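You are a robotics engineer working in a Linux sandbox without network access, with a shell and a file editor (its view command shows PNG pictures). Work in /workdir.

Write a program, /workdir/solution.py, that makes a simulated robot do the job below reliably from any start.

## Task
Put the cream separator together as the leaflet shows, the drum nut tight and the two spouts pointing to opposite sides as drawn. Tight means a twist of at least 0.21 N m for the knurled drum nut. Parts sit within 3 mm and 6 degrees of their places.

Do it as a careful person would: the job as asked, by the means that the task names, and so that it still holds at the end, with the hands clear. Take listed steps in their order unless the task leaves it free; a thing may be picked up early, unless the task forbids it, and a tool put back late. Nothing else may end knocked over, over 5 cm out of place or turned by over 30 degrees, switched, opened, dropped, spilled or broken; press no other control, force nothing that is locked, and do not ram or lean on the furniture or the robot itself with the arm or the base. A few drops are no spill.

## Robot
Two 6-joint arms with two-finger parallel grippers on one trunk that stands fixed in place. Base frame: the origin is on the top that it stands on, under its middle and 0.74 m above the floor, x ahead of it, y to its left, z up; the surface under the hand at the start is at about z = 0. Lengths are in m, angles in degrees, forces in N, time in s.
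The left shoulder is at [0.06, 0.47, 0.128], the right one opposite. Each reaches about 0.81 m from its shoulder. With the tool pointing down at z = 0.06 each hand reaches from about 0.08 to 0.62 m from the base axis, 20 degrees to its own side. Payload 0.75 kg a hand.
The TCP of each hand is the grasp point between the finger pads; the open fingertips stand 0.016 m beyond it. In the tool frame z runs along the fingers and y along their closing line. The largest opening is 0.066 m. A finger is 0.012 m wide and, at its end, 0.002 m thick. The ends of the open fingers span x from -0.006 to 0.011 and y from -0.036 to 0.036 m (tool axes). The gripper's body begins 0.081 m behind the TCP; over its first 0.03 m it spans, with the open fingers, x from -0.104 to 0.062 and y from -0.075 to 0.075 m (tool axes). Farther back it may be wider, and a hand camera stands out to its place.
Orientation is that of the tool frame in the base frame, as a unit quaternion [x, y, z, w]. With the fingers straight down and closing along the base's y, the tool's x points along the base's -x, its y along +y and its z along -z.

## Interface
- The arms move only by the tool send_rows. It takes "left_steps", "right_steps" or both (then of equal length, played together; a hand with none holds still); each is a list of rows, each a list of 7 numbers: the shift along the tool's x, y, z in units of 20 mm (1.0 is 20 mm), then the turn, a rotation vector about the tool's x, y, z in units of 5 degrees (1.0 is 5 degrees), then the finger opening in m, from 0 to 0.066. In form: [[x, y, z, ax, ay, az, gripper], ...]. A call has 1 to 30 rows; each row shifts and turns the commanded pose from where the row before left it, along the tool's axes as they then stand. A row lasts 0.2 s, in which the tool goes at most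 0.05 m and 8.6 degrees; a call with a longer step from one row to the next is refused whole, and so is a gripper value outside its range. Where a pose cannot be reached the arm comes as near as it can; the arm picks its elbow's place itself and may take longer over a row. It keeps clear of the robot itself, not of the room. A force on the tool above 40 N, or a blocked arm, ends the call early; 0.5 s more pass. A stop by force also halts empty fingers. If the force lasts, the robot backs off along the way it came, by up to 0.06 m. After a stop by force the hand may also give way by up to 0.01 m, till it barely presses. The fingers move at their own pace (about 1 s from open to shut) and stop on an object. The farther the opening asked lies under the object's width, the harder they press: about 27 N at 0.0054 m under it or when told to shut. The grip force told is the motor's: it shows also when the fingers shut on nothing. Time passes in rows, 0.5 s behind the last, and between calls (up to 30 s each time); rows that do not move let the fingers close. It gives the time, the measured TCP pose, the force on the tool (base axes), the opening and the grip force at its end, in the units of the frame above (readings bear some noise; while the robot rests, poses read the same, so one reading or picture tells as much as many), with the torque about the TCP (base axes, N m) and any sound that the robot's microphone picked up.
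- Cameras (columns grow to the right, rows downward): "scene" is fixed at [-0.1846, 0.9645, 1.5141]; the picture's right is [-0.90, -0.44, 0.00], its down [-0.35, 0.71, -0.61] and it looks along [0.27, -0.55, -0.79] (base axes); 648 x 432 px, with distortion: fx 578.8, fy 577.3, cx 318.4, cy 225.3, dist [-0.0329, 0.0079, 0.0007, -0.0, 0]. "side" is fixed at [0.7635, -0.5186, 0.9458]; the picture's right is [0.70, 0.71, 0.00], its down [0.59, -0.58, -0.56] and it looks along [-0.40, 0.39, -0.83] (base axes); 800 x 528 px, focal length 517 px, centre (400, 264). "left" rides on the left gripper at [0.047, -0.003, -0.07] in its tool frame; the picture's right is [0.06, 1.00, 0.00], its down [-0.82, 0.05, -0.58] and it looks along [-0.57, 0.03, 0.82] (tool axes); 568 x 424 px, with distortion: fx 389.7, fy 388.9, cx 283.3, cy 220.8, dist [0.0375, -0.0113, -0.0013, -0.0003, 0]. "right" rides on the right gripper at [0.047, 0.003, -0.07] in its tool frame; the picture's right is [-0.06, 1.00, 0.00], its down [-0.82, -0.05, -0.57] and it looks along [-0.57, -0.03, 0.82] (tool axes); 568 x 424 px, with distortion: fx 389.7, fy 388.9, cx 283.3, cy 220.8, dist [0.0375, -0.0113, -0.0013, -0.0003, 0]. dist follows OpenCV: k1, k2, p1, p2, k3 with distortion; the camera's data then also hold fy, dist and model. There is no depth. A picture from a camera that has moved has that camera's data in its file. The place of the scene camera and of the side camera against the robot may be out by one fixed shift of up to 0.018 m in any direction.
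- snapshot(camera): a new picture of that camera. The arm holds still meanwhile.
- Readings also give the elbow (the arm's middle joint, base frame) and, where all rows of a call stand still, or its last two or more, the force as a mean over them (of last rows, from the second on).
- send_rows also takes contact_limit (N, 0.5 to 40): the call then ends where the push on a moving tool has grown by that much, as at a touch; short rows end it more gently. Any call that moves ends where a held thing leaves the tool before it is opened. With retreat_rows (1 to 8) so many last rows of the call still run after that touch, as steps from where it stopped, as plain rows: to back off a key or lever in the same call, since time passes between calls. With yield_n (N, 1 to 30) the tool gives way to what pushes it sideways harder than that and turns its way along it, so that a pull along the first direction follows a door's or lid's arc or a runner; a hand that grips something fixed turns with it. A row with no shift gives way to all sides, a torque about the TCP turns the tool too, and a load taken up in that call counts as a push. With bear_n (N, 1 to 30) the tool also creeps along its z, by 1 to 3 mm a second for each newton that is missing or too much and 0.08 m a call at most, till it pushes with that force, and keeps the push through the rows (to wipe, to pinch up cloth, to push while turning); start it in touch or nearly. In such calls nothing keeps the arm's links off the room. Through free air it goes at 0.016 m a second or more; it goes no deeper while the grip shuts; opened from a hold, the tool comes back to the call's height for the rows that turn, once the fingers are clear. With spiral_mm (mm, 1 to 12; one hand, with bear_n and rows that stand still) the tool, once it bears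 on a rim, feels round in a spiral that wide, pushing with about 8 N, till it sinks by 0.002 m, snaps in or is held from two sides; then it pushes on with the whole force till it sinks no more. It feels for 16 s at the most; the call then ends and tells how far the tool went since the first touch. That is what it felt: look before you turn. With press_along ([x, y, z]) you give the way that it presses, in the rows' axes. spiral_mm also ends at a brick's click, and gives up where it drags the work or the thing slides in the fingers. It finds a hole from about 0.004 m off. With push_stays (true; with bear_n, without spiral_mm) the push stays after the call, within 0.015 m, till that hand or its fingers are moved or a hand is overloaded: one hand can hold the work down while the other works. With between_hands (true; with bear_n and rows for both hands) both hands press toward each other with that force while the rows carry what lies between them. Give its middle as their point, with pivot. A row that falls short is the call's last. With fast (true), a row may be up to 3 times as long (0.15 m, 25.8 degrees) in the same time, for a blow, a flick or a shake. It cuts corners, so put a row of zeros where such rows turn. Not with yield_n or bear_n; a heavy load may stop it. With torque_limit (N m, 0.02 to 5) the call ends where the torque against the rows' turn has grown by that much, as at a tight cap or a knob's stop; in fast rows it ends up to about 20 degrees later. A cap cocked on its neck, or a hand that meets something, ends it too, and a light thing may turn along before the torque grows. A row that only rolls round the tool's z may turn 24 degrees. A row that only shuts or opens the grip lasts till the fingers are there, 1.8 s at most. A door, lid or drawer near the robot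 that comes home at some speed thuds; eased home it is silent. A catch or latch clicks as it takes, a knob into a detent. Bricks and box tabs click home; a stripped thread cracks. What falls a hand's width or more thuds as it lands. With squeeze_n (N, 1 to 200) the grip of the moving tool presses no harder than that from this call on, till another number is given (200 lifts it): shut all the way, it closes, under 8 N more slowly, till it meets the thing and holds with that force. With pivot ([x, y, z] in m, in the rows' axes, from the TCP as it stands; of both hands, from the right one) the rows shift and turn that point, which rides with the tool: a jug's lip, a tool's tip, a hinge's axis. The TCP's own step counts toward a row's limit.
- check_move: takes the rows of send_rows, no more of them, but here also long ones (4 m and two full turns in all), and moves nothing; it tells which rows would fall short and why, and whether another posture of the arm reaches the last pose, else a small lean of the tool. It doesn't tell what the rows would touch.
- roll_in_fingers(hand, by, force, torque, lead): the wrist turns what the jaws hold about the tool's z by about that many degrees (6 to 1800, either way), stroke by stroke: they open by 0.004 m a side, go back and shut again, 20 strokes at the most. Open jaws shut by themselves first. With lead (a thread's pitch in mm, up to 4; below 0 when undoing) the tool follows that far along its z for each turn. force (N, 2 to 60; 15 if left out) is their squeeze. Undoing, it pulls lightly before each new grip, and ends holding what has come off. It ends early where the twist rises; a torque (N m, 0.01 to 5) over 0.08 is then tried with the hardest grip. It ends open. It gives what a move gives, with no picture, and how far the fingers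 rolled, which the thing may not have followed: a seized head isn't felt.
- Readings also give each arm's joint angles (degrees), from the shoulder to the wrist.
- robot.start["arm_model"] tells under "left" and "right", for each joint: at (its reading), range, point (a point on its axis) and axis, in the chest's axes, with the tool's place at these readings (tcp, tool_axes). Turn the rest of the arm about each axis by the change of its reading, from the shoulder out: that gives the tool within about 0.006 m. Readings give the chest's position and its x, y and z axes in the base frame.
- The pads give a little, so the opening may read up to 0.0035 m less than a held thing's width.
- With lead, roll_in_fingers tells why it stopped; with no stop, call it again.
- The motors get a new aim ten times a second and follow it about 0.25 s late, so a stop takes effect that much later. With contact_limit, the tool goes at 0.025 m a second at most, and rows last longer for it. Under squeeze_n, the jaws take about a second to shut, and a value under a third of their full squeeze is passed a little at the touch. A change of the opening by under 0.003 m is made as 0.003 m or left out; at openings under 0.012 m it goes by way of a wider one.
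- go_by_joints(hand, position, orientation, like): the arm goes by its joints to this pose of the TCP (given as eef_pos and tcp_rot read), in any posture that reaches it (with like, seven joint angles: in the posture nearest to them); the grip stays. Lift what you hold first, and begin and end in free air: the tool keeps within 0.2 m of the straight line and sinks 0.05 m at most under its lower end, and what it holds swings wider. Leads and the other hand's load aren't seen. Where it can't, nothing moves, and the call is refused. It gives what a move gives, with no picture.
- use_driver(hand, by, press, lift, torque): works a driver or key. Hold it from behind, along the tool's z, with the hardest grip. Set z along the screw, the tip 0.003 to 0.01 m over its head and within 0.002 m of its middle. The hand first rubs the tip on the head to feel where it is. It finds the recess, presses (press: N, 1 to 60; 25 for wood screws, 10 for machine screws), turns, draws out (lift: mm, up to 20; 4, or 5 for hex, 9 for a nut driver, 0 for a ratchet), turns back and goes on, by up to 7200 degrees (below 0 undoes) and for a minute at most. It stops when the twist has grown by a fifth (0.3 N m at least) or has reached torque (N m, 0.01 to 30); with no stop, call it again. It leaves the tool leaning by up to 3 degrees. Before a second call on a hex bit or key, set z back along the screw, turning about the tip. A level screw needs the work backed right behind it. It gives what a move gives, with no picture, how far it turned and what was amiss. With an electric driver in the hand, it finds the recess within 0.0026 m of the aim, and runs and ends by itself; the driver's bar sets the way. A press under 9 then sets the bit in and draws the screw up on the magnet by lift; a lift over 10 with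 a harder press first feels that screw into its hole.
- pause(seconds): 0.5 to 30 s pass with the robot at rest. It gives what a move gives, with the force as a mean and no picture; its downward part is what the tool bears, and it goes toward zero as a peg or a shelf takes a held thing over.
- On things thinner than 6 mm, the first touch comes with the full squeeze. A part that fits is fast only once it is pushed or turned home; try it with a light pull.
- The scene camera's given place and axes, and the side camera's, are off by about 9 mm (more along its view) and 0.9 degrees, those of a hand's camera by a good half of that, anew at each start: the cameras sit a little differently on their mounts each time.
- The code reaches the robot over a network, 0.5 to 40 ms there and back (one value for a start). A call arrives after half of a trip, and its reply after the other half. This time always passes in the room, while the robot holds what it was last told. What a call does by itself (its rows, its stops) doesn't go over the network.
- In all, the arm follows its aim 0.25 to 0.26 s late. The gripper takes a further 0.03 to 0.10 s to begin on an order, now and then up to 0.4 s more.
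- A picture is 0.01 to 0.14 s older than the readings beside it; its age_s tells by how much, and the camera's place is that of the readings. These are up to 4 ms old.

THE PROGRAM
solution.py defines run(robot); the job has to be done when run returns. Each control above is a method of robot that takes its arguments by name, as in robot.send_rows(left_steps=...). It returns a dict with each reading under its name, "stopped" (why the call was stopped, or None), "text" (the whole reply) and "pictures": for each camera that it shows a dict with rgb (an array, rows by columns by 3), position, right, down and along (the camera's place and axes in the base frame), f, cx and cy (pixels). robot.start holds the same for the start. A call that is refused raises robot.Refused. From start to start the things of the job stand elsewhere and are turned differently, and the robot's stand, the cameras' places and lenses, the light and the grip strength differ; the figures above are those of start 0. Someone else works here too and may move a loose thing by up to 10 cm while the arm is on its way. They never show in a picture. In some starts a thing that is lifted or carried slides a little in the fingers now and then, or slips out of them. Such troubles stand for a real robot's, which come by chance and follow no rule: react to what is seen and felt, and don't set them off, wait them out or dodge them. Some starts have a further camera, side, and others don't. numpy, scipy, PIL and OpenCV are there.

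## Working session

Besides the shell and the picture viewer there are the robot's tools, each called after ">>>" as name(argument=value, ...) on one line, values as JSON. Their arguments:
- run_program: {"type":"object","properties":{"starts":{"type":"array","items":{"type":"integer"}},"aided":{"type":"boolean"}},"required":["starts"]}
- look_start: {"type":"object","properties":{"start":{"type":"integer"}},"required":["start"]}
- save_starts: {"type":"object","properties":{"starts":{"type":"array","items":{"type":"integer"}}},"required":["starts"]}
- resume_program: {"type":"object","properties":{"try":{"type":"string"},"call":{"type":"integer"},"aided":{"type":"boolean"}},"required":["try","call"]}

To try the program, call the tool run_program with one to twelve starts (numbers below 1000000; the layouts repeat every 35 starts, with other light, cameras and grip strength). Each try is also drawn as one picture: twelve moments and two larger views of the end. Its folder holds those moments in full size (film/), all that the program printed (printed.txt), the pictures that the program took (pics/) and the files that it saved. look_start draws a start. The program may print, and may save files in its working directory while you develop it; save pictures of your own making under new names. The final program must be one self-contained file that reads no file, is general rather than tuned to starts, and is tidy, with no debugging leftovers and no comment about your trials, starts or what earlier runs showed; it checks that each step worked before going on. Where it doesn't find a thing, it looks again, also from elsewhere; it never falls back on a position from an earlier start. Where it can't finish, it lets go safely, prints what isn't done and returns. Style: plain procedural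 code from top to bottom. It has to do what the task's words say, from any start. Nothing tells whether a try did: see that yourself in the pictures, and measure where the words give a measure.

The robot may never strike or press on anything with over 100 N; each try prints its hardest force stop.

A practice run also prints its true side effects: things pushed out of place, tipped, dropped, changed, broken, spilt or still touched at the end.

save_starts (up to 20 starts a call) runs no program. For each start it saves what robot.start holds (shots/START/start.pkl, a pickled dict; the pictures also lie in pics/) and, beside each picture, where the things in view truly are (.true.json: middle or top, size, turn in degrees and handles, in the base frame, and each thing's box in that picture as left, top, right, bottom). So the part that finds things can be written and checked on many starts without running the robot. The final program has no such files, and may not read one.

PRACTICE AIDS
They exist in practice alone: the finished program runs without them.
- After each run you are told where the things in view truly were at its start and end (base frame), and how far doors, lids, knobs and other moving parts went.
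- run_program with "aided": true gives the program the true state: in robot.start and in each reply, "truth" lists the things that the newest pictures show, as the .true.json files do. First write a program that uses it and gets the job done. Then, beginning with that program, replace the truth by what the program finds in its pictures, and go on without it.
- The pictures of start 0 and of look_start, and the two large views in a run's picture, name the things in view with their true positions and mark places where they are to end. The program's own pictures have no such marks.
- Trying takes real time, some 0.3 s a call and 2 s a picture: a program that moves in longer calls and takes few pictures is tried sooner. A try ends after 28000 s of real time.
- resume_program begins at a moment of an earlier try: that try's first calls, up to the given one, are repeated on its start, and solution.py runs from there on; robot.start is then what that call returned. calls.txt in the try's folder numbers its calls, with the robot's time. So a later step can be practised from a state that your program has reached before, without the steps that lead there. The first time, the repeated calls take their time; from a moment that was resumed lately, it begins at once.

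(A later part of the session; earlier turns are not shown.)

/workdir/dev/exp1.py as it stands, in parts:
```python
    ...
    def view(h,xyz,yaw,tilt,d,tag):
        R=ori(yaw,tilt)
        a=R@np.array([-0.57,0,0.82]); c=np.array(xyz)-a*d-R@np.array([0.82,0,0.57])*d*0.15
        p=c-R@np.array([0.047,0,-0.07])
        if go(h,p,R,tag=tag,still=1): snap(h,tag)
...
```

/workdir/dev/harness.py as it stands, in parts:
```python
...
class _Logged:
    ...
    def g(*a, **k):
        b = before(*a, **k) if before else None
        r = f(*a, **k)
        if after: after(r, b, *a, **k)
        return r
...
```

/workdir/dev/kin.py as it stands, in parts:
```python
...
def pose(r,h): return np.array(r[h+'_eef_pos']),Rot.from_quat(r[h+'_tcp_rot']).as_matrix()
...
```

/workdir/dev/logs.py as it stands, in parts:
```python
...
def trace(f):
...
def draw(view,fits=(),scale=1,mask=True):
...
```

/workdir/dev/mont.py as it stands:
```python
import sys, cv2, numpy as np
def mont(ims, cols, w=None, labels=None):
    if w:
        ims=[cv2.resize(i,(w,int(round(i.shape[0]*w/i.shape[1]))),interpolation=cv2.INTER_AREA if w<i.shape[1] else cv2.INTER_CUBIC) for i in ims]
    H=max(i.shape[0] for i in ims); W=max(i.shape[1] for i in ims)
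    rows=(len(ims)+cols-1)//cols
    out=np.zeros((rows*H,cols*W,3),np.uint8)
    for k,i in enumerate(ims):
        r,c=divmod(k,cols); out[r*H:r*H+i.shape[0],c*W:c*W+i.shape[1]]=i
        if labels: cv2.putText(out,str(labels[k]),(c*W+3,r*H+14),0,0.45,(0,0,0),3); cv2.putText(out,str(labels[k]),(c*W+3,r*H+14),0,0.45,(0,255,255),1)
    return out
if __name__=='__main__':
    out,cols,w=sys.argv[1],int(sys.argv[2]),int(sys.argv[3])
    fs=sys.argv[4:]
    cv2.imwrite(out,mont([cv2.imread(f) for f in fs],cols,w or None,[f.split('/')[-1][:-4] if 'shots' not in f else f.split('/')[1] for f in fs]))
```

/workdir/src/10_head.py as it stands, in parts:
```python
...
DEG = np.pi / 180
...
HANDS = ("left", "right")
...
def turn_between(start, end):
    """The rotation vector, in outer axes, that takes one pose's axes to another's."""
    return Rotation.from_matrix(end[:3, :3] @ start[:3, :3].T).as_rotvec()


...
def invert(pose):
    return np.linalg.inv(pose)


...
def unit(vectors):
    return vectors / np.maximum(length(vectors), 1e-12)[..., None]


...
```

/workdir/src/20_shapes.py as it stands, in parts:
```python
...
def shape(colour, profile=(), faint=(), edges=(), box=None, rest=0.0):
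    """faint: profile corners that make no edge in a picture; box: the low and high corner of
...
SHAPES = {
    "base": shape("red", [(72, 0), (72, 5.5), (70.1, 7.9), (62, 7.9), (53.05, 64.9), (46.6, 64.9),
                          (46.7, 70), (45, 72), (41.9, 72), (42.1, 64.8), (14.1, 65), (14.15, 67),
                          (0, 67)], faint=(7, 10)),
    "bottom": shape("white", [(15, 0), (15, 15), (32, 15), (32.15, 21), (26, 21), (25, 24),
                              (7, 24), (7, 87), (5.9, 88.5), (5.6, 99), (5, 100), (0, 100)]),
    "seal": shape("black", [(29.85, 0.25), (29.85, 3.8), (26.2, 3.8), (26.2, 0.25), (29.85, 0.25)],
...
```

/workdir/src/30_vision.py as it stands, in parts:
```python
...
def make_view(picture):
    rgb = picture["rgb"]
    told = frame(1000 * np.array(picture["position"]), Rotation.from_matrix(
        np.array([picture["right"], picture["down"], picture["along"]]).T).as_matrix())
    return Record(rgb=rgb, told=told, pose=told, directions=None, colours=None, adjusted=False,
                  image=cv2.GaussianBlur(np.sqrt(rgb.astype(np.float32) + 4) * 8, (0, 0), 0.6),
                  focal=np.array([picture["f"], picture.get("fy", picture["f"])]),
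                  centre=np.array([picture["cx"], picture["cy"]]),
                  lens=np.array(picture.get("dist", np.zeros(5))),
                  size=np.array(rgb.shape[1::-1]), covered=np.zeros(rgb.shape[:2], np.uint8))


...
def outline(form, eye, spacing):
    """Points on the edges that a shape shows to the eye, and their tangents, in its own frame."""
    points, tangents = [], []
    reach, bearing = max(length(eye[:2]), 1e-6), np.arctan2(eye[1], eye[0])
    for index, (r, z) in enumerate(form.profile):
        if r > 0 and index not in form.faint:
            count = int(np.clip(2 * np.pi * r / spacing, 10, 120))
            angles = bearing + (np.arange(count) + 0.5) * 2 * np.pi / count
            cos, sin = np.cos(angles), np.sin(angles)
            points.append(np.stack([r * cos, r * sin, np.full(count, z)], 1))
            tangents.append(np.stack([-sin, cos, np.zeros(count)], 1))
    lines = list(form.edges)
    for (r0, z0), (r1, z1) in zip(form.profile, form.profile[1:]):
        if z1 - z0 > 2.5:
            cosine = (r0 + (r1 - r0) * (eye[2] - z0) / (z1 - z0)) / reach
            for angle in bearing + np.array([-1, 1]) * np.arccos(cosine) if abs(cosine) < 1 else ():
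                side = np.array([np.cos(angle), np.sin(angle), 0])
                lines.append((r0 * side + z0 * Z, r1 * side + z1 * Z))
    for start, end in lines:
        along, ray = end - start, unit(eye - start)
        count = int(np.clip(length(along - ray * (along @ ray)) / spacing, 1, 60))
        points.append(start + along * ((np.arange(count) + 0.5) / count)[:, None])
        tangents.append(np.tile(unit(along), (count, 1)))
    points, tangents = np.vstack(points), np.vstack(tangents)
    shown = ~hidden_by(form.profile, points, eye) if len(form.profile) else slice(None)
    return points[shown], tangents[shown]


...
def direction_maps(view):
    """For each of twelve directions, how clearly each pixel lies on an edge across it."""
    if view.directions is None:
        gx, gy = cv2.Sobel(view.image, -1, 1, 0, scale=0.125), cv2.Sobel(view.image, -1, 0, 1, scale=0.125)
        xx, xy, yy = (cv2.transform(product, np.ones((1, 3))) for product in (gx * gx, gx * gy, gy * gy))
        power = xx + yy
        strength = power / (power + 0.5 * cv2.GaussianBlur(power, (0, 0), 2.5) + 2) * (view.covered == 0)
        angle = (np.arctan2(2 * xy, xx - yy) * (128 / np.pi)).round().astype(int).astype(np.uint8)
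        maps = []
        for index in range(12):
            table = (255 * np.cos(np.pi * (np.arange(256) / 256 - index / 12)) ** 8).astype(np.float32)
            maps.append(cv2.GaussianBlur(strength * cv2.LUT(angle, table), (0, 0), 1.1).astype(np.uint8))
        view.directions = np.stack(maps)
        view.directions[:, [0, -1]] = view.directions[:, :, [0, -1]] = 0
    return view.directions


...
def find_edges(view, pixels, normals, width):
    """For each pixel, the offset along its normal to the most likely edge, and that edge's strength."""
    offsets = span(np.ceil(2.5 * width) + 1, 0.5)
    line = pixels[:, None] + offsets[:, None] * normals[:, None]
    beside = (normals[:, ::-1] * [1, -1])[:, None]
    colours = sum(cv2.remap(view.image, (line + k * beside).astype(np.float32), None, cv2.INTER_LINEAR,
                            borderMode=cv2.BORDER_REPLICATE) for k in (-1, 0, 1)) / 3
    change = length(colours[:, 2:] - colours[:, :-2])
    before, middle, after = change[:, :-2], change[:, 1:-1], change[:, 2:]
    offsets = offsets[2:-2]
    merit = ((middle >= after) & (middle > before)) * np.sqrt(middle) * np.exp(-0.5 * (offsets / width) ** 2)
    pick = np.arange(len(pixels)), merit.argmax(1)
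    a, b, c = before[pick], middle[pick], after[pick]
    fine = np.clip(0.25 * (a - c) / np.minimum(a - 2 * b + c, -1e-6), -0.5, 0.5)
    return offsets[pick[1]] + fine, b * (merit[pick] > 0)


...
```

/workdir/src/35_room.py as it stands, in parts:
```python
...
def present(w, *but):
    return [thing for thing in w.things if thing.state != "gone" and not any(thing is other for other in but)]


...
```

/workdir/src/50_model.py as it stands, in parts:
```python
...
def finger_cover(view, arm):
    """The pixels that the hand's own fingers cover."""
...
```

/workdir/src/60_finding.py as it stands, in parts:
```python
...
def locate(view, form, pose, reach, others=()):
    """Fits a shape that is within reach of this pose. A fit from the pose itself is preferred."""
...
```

View /workdir/dev/v/a.png

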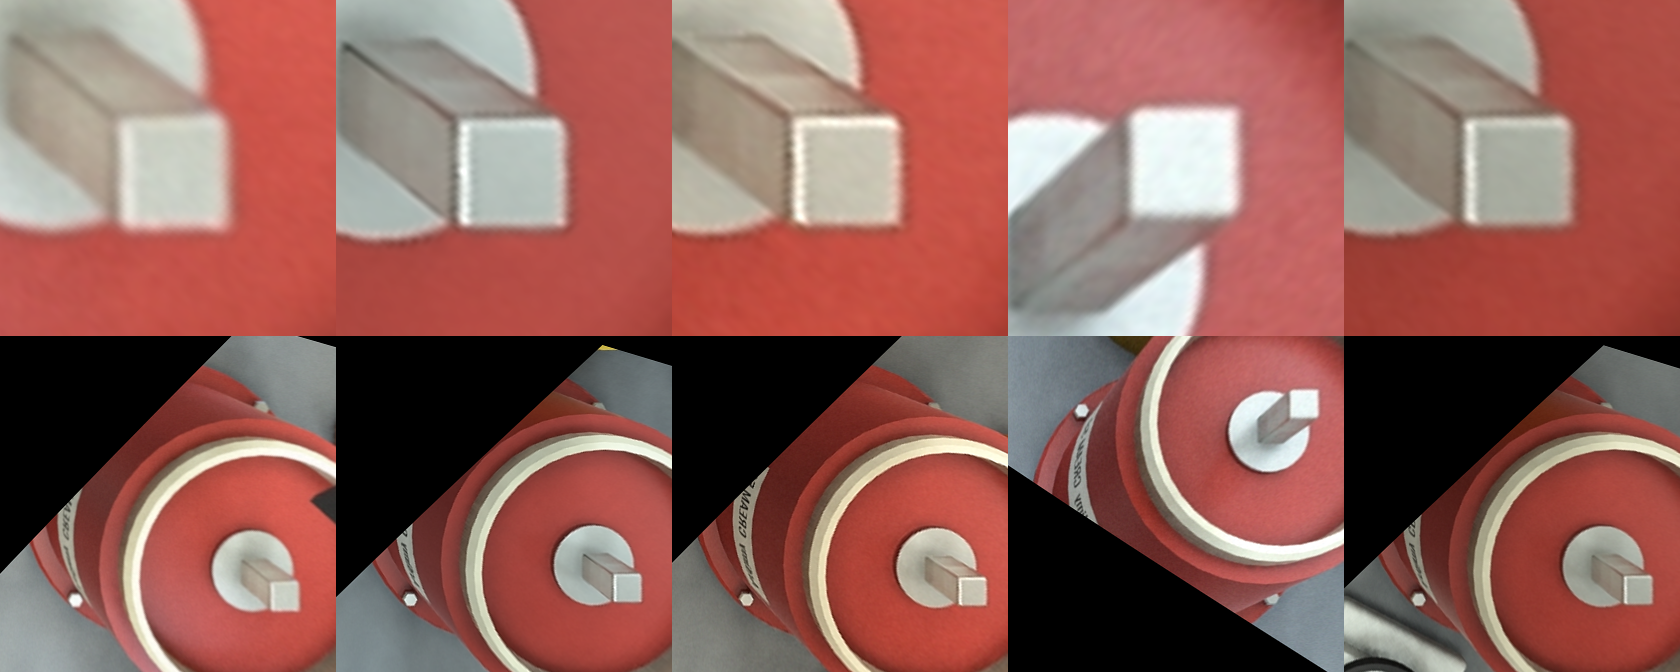

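View /workdir/dev/v/b.png

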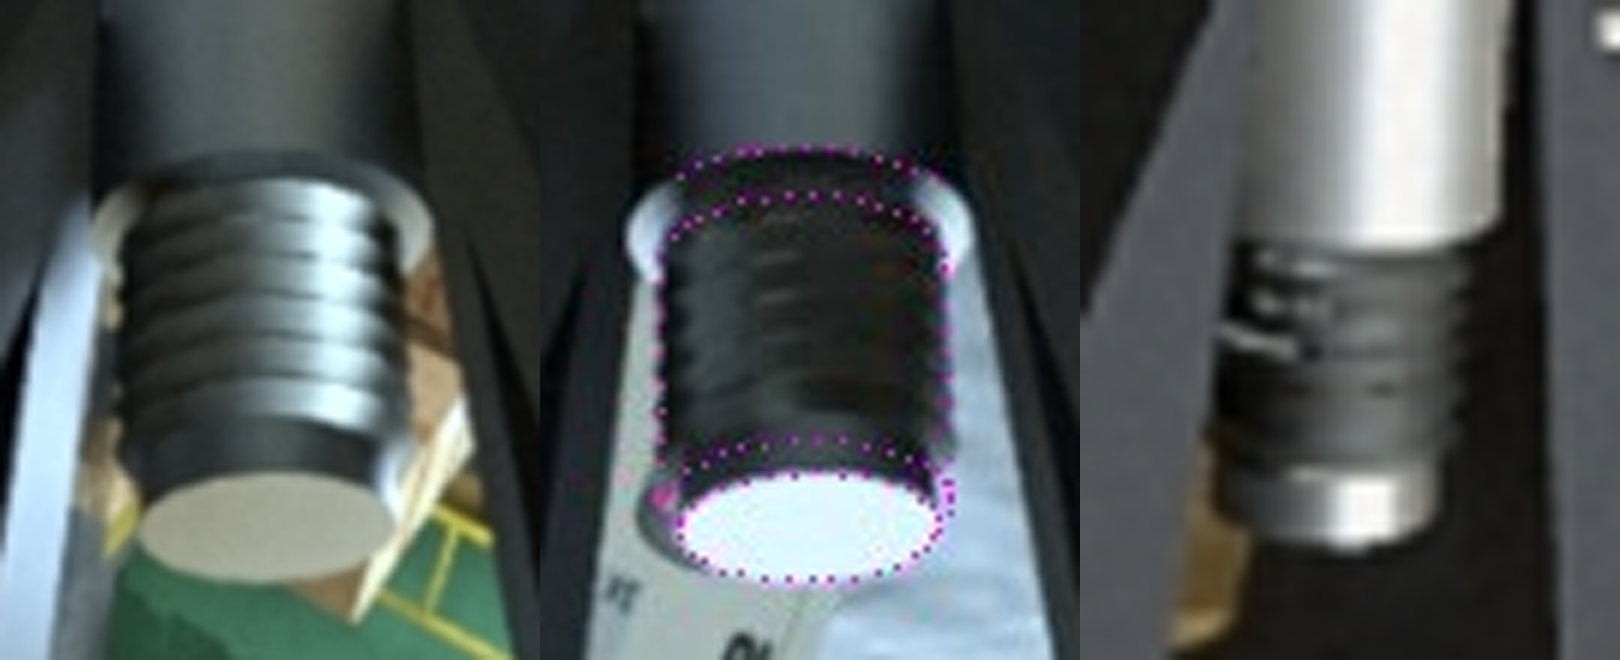

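```bash
cd /workdir; cat > /tmp/b.py <<'E'
import sys; sys.path.insert(0,'/workdir/dev')
from logs import *
# edge profiles across the finger's straight outer edge (dark on bright), super-resolved
for k in (0,1,2,3,4,5,6,7):
  for h in HANDS:
    f=glob.glob(f'shots/{k}/**/*{h}.png',recursive=True)[0]; g=cv2.imread(f)[:,:,1].astype(np.float32)
    best=None
    for x0 in (20,50,480,510):
        xs=np.arange(x0,x0+36); G=cv2.GaussianBlur(g,(0,0),1.); d=-(G[2:,xs]-G[:-2,xs])[120:300]; ys=d.argmax(0)+121
        p=np.polyfit(xs,ys,1); res=np.std(ys-np.polyval(p,xs)); 
        yy,xx=np.mgrid[:424,x0:x0+36]; s=(yy-np.polyval(p,xx))/np.hypot(1,p[0]); v=g[:,x0:x0+36]
        hi,lo=v[(s<-5)&(s>-8)],v[(s>5)&(s<8)]
        if res<.45 and hi.std()<6 and (best is None or hi.mean()-lo.mean()>best[0]): best=(hi.mean()-lo.mean(),s,v,hi.mean(),lo.mean())
    if best is None: continue
    _,s,v,hi,lo=best; b=np.arange(-5,5.01,.5); prof=np.array([v[abs(s-c)<.25].mean() for c in b]); out=[]
    for ga in (.5,1,1.5,2.2):
        P=(prof**ga-lo**ga)/(hi**ga-lo**ga); m=np.minimum.accumulate(np.clip(P,-1,1))[::-1]; x=[np.interp(t,m+1e-6*np.arange(len(m)),b[::-1]) for t in (.15,.5,.85)]; out.append(f'g{ga}: mid {x[1]:+.2f} skew {(x[0]+x[2]-2*x[1]):+.2f} w {x[0]-x[2]:.1f}')
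    print(k,h,round(hi),round(lo),' | '.join(out))
E
python /tmp/b.py
```

```text
0 left 152 30 g0.5: mid +0.09 skew +0.05 w 1.1 | g1: mid -0.04 skew +0.10 w 1.0 | g1.5: mid -0.13 skew +0.12 w 1.0 | g2.2: mid -0.22 skew +0.06 w 0.9
0 right 140 32 g0.5: mid +0.15 skew -0.07 w 1.5 | g1: mid -0.02 skew +0.04 w 1.5 | g1.5: mid -0.16 skew +0.09 w 1.4 | g2.2: mid -0.31 skew +0.12 w 1.3
1 left 119 32 g0.5: mid +0.11 skew -0.06 w 0.9 | g1: mid +0.03 skew -0.01 w 0.9 | g1.5: mid -0.06 skew +0.08 w 0.9 | g2.2: mid -0.14 skew +0.14 w 0.8
2 left 129 30 g0.5: mid +0.08 skew +0.04 w 1.3 | g1: mid -0.07 skew +0.12 w 1.3 | g1.5: mid -0.18 skew +0.10 w 1.3 | g2.2: mid -0.30 skew +0.10 w 1.2
2 right 149 40 g0.5: mid +0.16 skew -0.16 w 2.2 | g1: mid -0.05 skew -0.14 w 2.2 | g1.5: mid -0.23 skew -0.09 w 2.2 | g2.2: mid -0.44 skew -0.07 w 2.0
3 left 117 31 g0.5: mid +0.16 skew -0.12 w 2.0 | g1: mid -0.05 skew -0.05 w 2.0 | g1.5: mid -0.24 skew +0.03 w 2.0 | g2.2: mid -0.48 skew +0.07 w 1.9
4 left 140 43 g0.5: mid +0.16 skew -0.03 w 1.5 | g1: mid +0.03 skew +0.03 w 1.5 | g1.5: mid -0.09 skew +0.08 w 1.5 | g2.2: mid -0.22 skew +0.06 w 1.3
4 right 115 28 g0.5: mid +0.27 skew -0.16 w 2.0 | g1: mid +0.04 skew -0.07 w 2.0 | g1.5: mid -0.14 skew +0.01 w 2.0 | g2.2: mid -0.33 skew +0.03 w 1.9
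5 left 153 38 g0.5: mid +0.12 skew -0.04 w 1.4 | g1: mid -0.03 skew +0.04 w 1.4 | g1.5: mid -0.16 skew +0.06 w 1.3 | g2.2: mid -0.30 skew +0.11 w 1.3
5 right 94 29 g0.5: mid +0.18 skew -0.09 w 2.1 | g1: mid -0.00 skew +0.03 w 2.0 | g1.5: mid -0.19 skew +0.05 w 2.1 | g2.2: mid -0.42 skew +0.05 w 2.1
6 left 156 31 g0.5: mid +0.12 skew -0.01 w 1.2 | g1: mid -0.01 skew +0.00 w 1.1 | g1.5: mid -0.13 skew +0.03 w 1.1 | g2.2: mid -0.24 skew +0.06 w 1.1
6 right 115 33 g0.5: mid +0.04 skew +0.14 w 1.1 | g1: mid -0.06 skew +0.20 w 1.1 | g1.5: mid -0.14 skew +0.16 w 1.0 | g2.2: mid -0.22 skew +0.11 w 1.0
7 left 110 33 g0.5: mid +0.19 skew +0.01 w 1.9 | g1: mid +0.01 skew +0.05 w 1.8 | g1.5: mid -0.13 skew +0.10 w 1.8 | g2.2: mid -0.29 skew +0.06 w 1.7
7 right 115 32 g0.5: mid +0.13 skew -0.12 w 1.6 | g1: mid -0.03 skew -0.01 w 1.7 | g1.5: mid -0.16 skew +0.04 w 1.6 | g2.2: mid -0.31 skew +0.00 w 1.5
```

```bash
cd /workdir; python - <<'E'
def sub(f,a,b):
    s=open(f).read(); assert s.count(a)==1,(f,a,s.count(a)); open(f,'w').write(s.replace(a,b))
f='src/30_vision.py'
sub(f,'image=cv2.GaussianBlur(np.sqrt(rgb.astype(np.float32) + 4) * 8, (0, 0), 0.6),','image=cv2.GaussianBlur(rgb.astype(np.float32), (0, 0), 0.6),')
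sub(f,'''        gx, gy = cv2.Sobel(view.image, -1, 1, 0, scale=0.125), cv2.Sobel(view.image, -1, 0, 1, scale=0.125)
''','''        gain = 0.5 / np.sqrt(cv2.blur(view.image, (5, 5)) + 4)
        gx, gy = cv2.Sobel(view.image, -1, 1, 0) * gain, cv2.Sobel(view.image, -1, 0, 1) * gain
''')
sub(f,'''    offsets = offsets[2:-2]
    merit = ((middle >= after) & (middle > before)) * np.sqrt(middle) * np.exp(-0.5 * (offsets / width) ** 2)
''','''    offsets, strength = offsets[2:-2], 4 * middle / np.sqrt(colours[:, 2:-2].mean(2) + 4)
    merit = ((middle >= after) & (middle > before)) * np.sqrt(strength) * np.exp(-0.5 * (offsets / width) ** 2)
''')
sub(f,'return offsets[pick[1]] + fine, b * (merit[pick] > 0)','return offsets[pick[1]] + fine, strength[pick] * (merit[pick] > 0)')
sub(f,'''    for (r0, z0), (r1, z1) in zip(form.profile, form.profile[1:]):
        if z1 - z0 > 2.5:''','''    for index, ((r0, z0), (r1, z1)) in enumerate(zip(form.profile, form.profile[1:])):
        if z1 - z0 > 2.5 and not {index, index + 1} <= set(form.faint):''')
sub('src/20_shapes.py','''    "bottom": shape("white", [(15, 0), (15, 15), (32, 15), (32.15, 21), (26, 21), (25, 24),
                              (7, 24), (7, 87), (5.9, 88.5), (5.6, 99), (5, 100), (0, 100)]),''','''    "bottom": shape("white", [(10, 0), (10, 15), (32, 15), (32, 21), (26, 21), (25, 24), (7, 24), (7, 87),
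                              (5.6, 87), (5.6, 97), (5, 97), (5, 100), (0, 100)], faint=(0, 1, 8, 9, 10)),''')
E
cat >> dev/logs.py <<'E'
def load(f):
    n,w=pickle.load(open(f,'rb'))
    for t in w.things + w.fixtures: t.shape = SHAPES[t.name]
    return w
def revive(v,*runs):
    f=[f for f in (f'/workdir/runs/{run}/vw/{v.n:04d}.png' for run in runs) if os.path.exists(f)][0]
    v.rgb=cv2.imread(f)[:,:,::-1].copy(); v.image=cv2.GaussianBlur(v.rgb.astype(np.float32),(0,0),0.6); v.directions=v.colours=None
    v.covered=finger_cover(v,Record(mount=v.arm.mount,width=getattr(v,'width',66))); return v
E
cat > /tmp/b.py <<'E'
import sys; sys.path.insert(0,'/workdir/dev')
from logs import *
w=load('runs/015_start0/ck/0063_end.pkl'); arm=w.working; V={v.n:v for v in w.views}
hold=load('runs/012_start0/ck/0047_hold0.pkl').working.hold; print(hold[:3,3],arm.hold[:3,3])
form=SHAPES['bottom']; ims=[]
for n,m in ((50,51),(51,51),(54,54),(61,61),(60,61)):
    V[n].width=13 if V[n].arm is arm else 66
    v=revive(V[n],'015_start0'); tool=V[m].pose@invert(arm.mount); pose=tool@arm.hold
    fit=locate(v,form,pose,4); h=invert(tool)@fit.pose; ray=unit(pose[:3,3]+30*pose[:3,2]-v.pose[:3,3])
    print(n,round(fit.quality,2),(h-arm.hold)[:3,3],turn_between(arm.hold,h)/DEG,'ray',ray@tool[:3,:3], 'sd',np.sqrt(np.diag(np.linalg.inv(fit.information+1e-3*np.eye(6))))[:3]); ims.append(draw(v,[(fit.pixels,'')],2)[:720,300:860])
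for n in (43,21,27,39):
    v=revive(V[n],'012_start0'); th=[s.thing for s in v.sightings if s.thing.name=='bottom'][0]; fit=locate(v,form,th.pose,4,present(w,th)); print(n,round(fit.quality,2),(fit.pose-th.pose)[:3,3],fit.pose[:2,2]/DEG)
cv2.imwrite('dev/v/a.png',mont(ims[:3]+ims[4:],4,None))
E
python /tmp/b.py
```

```text
[29.2  -0.73 84.91] [29.2   0.04 84.91]
50 0.91 [ 0.99 -0.17 -1.52] [ 0.19 -0.17 -0.04] ray [-0.4  -0.38 -0.83] sd [0.24 0.35 0.24]
51 0.75 [ 0.91  0.06 -1.74] [0.01 0.02 0.16] ray [-0.3  -0.03  0.95] sd [0.07 0.15 0.08]
54 0.78 [ 0.87 -0.02 -1.73] [0.31 0.   0.76] ray [-0.3  -0.03  0.95] sd [0.05 0.07 0.13]
61 0.77 [ 1.22  0.15 -1.83] [-0.2   0.31 -0.21] ray [-0.3  -0.03  0.95] sd [0.05 0.06 0.09]
60 0.72 [ 0.84 -0.06 -0.83] [-0.16  0.19 -0.04] ray [ 0.84 -0.45 -0.3 ] sd [0.1  0.39 0.03]
43 0.79 [-0.23 -0.67  0.78] [ 0.02 -0.06]
21 0.78 [-0.2   0.25  1.27] [0.03 0.01]
27 0.78 [-0.38 -0.29  1.31] [-0.01  0.02]
39 0.79 [-0.04 -0.75  1.63] [-0.02 -0.15]
```

View /workdir/dev/v/a.png

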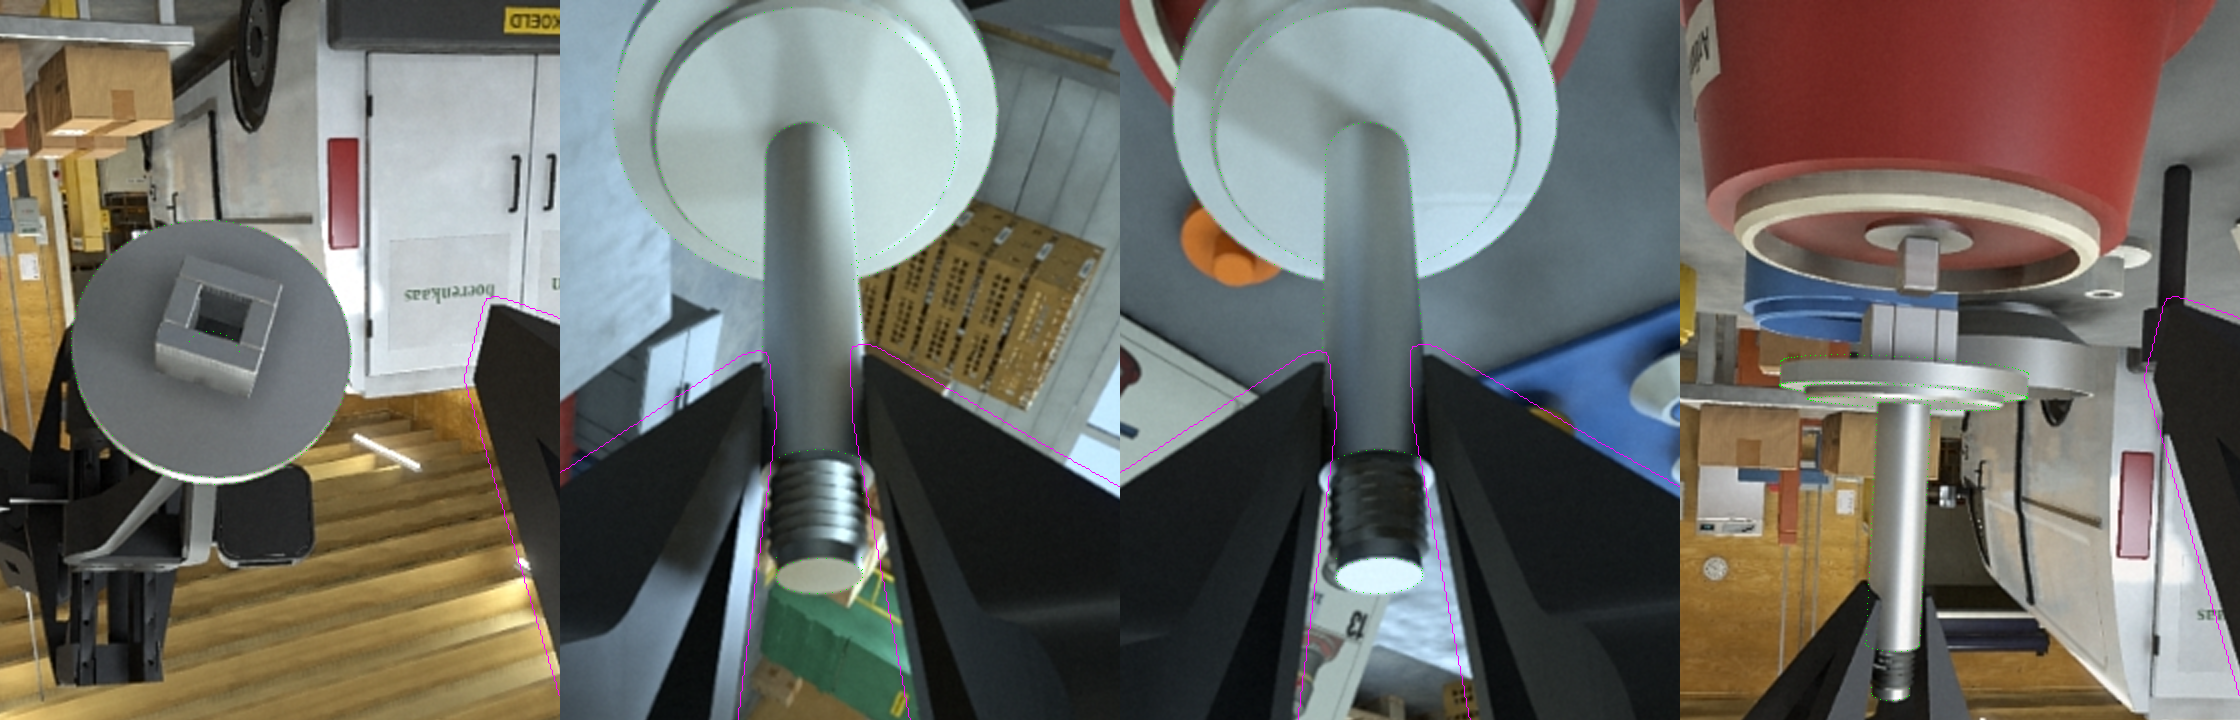

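```bash
cd /workdir; cat > /tmp/a.py <<'E'
import sys; sys.path.insert(0,'/workdir/dev')
from logs import *
def chainlog(*parts):
    L=[]
    for run,upto in parts:
        L+= [l for l in pickle.load(open(f'/workdir/runs/{run}/log.pkl','rb')) if l['n']<=upto and (not L or l['name']!='start')]
    os.makedirs('/tmp/cl',exist_ok=True); pickle.dump(L,open('/tmp/cl/log.pkl','wb')); return trace('/tmp/cl')
for run in ('015_start0','014_start0'):
    T=[t for t in chainlog(('012_start0',47),(run,99)) if t['h']=='right' and t['n']>=52]
    for p,t in zip(T,T[1:]):
        A=np.array(t['aims'])/DEG; q=t['q']/DEG
        print(t['n'],len(A),'lastdir',np.sign(A[-2]-A[-4 if len(A)>3 else 0]).astype(int),'dq',q-p['q']/DEG,'aim-q',A[-1]-q)
        if t['n'] in (58,62) and run[:3]=='015': print((A-q).round(2))
E
python /tmp/a.py | cut -c1-170 | head -70
```

```text
55 9 lastdir [ 1  1  1 -1 -1  1] dq [ 0.09  0.34  3.51 -0.2  -4.1   0.18] aim-q [-0.04 -0.75 -0.17  0.23 -0.14 -0.19]
56 8 lastdir [ 1  1  1 -1 -1  1] dq [-0.27 -0.21 -0.6   0.55  0.81 -0.31] aim-q [ 0.16 -2.83  0.28 -0.22 -0.71 -0.01]
57 7 lastdir [ 1  1  1 -1 -1  1] dq [ 0.15 -0.01  0.75 -0.34 -0.83 -0.19] aim-q [ 0.11 -0.57 -0.25 -0.11 -0.14  0.24]
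58 11 lastdir [ 1 -1  1 -1 -1  1] dq [ -2.9    0.99  -2.25   8.3    3.13 -23.79] aim-q [ 0.16 -2.85  0.03 -0.04 -0.46  0.08]
[[ 2.31 -2.76  1.55 -7.09 -3.19 21.34]
 [ 1.55 -2.71  1.04 -4.96 -2.56 16.12]
 [ 0.68 -1.36  0.18 -2.51 -1.48 10.07]
 [-0.18 -0.96 -0.98 -0.17 -0.06  4.16]
 [-0.74 -0.59 -1.93  1.34  1.09  0.27]
 [-0.89 -0.48 -2.2   1.72  1.42 -0.72]
 [-0.39 -0.5  -1.43  1.08  1.04 -0.66]
 [-0.12 -2.81 -0.69  0.52  0.29 -0.09]
 [ 0.1  -2.84 -0.12  0.08 -0.31  0.04]
 [ 0.16 -2.85  0.03 -0.04 -0.46  0.08]
 [ 0.16 -2.85  0.03 -0.04 -0.46  0.08]]
62 4 lastdir [ 1  1  1  1 -1 -1] dq [ 0.04 -0.19  1.6   0.08 -1.81 -0.62] aim-q [-0.06 -0.34 -0.39  0.15  0.14  0.07]
[[-0.06 -0.36 -1.18  0.11  0.94  0.2 ]
 [-0.06 -0.35 -0.55  0.14  0.31  0.1 ]
 [-0.06 -0.34 -0.39  0.15  0.14  0.07]
 [-0.06 -0.34 -0.39  0.15  0.14  0.07]]
53 7 lastdir [ 1  1  1 -1 -1  1] dq [ 0.02  0.03 -0.08  0.04 -0.21  0.01] aim-q [ 0.11 -1.69  0.26 -0.1  -0.58  0.13]
54 7 lastdir [ 1  1  1 -1 -1  1] dq [ 0.04 -0.06  0.33 -0.07 -0.03  0.33] aim-q [ 0.09 -1.62  0.07 -0.08 -0.62 -0.01]
55 7 lastdir [ 1  1  1 -1 -1  1] dq [-0.05  0.1  -0.18  0.07  0.21 -0.02] aim-q [ 0.12 -0.66  0.2  -0.12 -0.89 -0.09]
56 7 lastdir [ 1  1  1 -1 -1  1] dq [ 0.    0.02  0.52 -0.11 -0.95 -0.22] aim-q [ 0.13 -1.75 -0.27 -0.03 -0.12  0.05]
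57 8 lastdir [ 1  1  1 -1 -1  1] dq [-0.01 -0.03 -0.17  0.21  0.23  0.1 ] aim-q [ 0.15 -1.71 -0.36 -0.19  0.04  0.01]
58 8 lastdir [ 1  1  1 -1 -1  1] dq [ 0.04 -0.02 -0.66 -0.12  0.87  0.01] aim-q [ 0.12 -1.7   0.14 -0.15 -0.58 -0.01]
59 5 lastdir [ 1  1  1  1 -1 -1] dq [-0.   -0.25  1.36  0.01 -1.96  0.  ] aim-q [-0.05 -1.39  0.36 -0.02 -0.3  -0.15]
60 4 lastdir [-1  1 -1 -1  1 -1] dq [-0.01  0.15 -1.61  0.02  1.86 -0.  ] aim-q [-0.04 -0.55 -0.95 -0.03  0.43 -0.14]
61 8 lastdir [ 1  1  1 -1 -1  1] dq [-0.67  0.33  0.4   2.   -0.1  -5.99] aim-q [ 0.07 -0.79  0.1   0.02 -0.49 -0.19]
62 5 lastdir [ 1  1  1  1 -1 -1] dq [-0.05 -0.57  1.32  0.08 -1.51 -0.01] aim-q [-0.22 -2.28  0.2   0.27 -0.43 -0.48]
63 4 lastdir [-1  1 -1  1  1 -1] dq [-0.02  0.11 -1.51  0.01  1.5   0.01] aim-q [-0.05 -0.42 -1.3   0.11  0.7  -0.4 ]
64 8 lastdir [ 1 -1  1 -1 -1  1] dq [-0.55  0.53 -0.    1.7   0.21 -5.01] aim-q [ 0.07 -0.77  0.08  0.06 -0.38 -0.2 ]
65 5 lastdir [ 1  1  1  1 -1 -1] dq [ 0.01 -0.31  0.92  0.01 -1.19  0.01] aim-q [-0.1  -1.44  0.52  0.3  -0.54 -0.45]
66 4 lastdir [-1  1 -1  1  1 -1] dq [-0.01  0.14 -1.68  0.04  1.74 -0.04] aim-q [-0.09 -0.63 -0.82  0.11  0.32 -0.2 ]
67 8 lastdir [ 1 -1  1 -1 -1  1] dq [-0.72  0.34  0.64  2.01 -0.08 -5.17] aim-q [ 0.21 -0.69 -0.23 -0.26 -0.24  0.08]
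68 5 lastdir [ 1  1  1  1 -1 -1] dq [ 0.3   0.1   0.01 -0.58 -0.58  0.28] aim-q [-0.01 -0.71  0.94  0.19 -0.95 -0.42]
69 4 lastdir [-1 -1 -1  1  1  1] dq [-0.1  -0.02 -1.09  0.14  1.24  0.04] aim-q [-0.27 -1.77 -0.84  0.32  0.3  -0.1 ]
70 12 lastdir [ 1 -1  1 -1 -1  1] dq [ -3.15   3.81  -5.78   9.     7.   -28.6 ] aim-q [ 0.16 -2.76 -0.16 -0.12 -0.11 -0.17]
71 7 lastdir [ 1 -1  1 -1 -1  1] dq [ 0.03  0.12  0.11 -0.22  0.1   0.17] aim-q [ 0.13 -2.83 -0.3   0.05 -0.11 -0.19]
72 8 lastdir [ 1 -1  1 -1 -1  1] dq [ 0.09  0.08 -0.43 -0.17  0.17 -0.09] aim-q [ 0.02 -2.92  0.03  0.31 -0.25 -0.2 ]
73 5 lastdir [ 1 -1  1  1 -1 -1] dq [-0.15 -0.37  1.09  0.37 -1.   -0.23] aim-q [-0.18 -2.66  0.6   0.33 -0.74 -0.34]
74 4 lastdir [ 1  1 -1 -1  1  1] dq [ 0.    0.09 -1.65 -0.09  1.55  0.22] aim-q [-0.05 -0.49 -0.92  0.17  0.23  0.27]
75 8 lastdir [ 1 -1  1 -1 -1  1] dq [ 0.59 -0.81  2.78 -1.32 -2.91  5.51] aim-q [ 0.04 -2.97 -0.17  0.06 -0.03 -0.13]
76 8 lastdir [ 1 -1  1 -1 -1  1] dq [-0.08  0.06 -0.41 -0.12  0.69 -0.18] aim-q [ 0.11 -3.1   0.18  0.1  -0.61 -0.03]
77 7 lastdir [ 1 -1  1 -1 -1  1] dq [-0.02 -0.37  0.72  0.14 -0.88 -0.08] aim-q [ 0.16 -2.83 -0.34 -0.04 -0.03  0.08]
78 5 lastdir [ 1 -1  1  1 -1 -1] dq [ 0.09 -0.09  0.62  0.2  -1.2  -0.32] aim-q [ 0.11 -0.44  0.26 -0.23 -0.02 -0.09]
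79 4 lastdir [-1  1 -1 -1  1  1] dq [ 0.    0.22 -1.91 -0.54  2.35  0.79] aim-q [-0.06 -0.61 -0.81  0.15  0.1  -0.09]
80 8 lastdir [ 1 -1  1 -1 -1  1] dq [ 0.42 -0.5   1.8  -1.08 -1.87  3.98] aim-q [ 0.16 -3.09  0.21 -0.01 -0.57  0.13]
81 5 lastdir [ 1  1  1  1 -1 -1] dq [ 0.01 -0.45  1.15  0.03 -1.42 -0.09] aim-q [-0.01 -2.76  0.72  0.17 -0.78 -0.31]
82 4 lastdir [ 1  1 -1 -1  1  1] dq [ 0.    0.06 -1.46 -0.21  1.5   0.6 ] aim-q [-0.02 -0.49 -0.99  0.11  0.4  -0.11]
83 7 lastdir [ 1 -1  1 -1 -1  1] dq [ 0.52 -0.43  1.71 -1.24 -1.61  4.3 ] aim-q [ 0.13 -3.04  0.16  0.01 -0.58 -0.09]
84 5 lastdir [ 1  1  1  1 -1 -1] dq [ 0.02 -0.47  1.34  0.11 -1.76 -0.  ] aim-q [-0.07 -1.42  0.29  0.25 -0.31 -0.64]
85 4 lastdir [-1  1 -1 -1  1  1] dq [-0.01  0.33 -2.09 -0.48  2.16  0.12] aim-q [-0.06 -0.59 -0.81  0.34  0.3  -0.23]
86 8 lastdir [ 1 -1  1 -1 -1  1] dq [ 0.65 -0.58  1.94 -1.47 -1.98  5.41] aim-q [ 0.1  -3.01  0.19 -0.   -0.48  0.07]
87 7 lastdir [ 1 -1  1 -1 -1  1] dq [-0.05 -0.01 -0.22 -0.07  0.29  0.15] aim-q [ 0.13 -3.    0.46  0.08 -0.74 -0.02]
88 5 lastdir [ 1  1  1  1 -1 -1] dq [ 0.01 -0.67  1.98  0.13 -2.33  0.  ] aim-q [-0.04 -1.14  0.04  0.26  0.05 -0.48]
89 5 lastdir [ 1  1  1  1 -1 -1] dq [ 0.   -0.56  1.27  0.43 -1.92 -0.58] aim-q [-0.04  0.68  0.5  -0.06  0.16 -0.19]Traceback (most recent call last):
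  File "/tmp/a.py", line 12, in <module>
    print(t['n'],len(A),'lastdir',np.sign(A[-2]-A[-4 if len(A)>3 else 0]).astype(int),'dq',q-p['q']/DEG,'aim-q',A[-1]-q)
                                          ~^^^^
IndexError: index -2 is out of bounds for axis 0 with size 1
```

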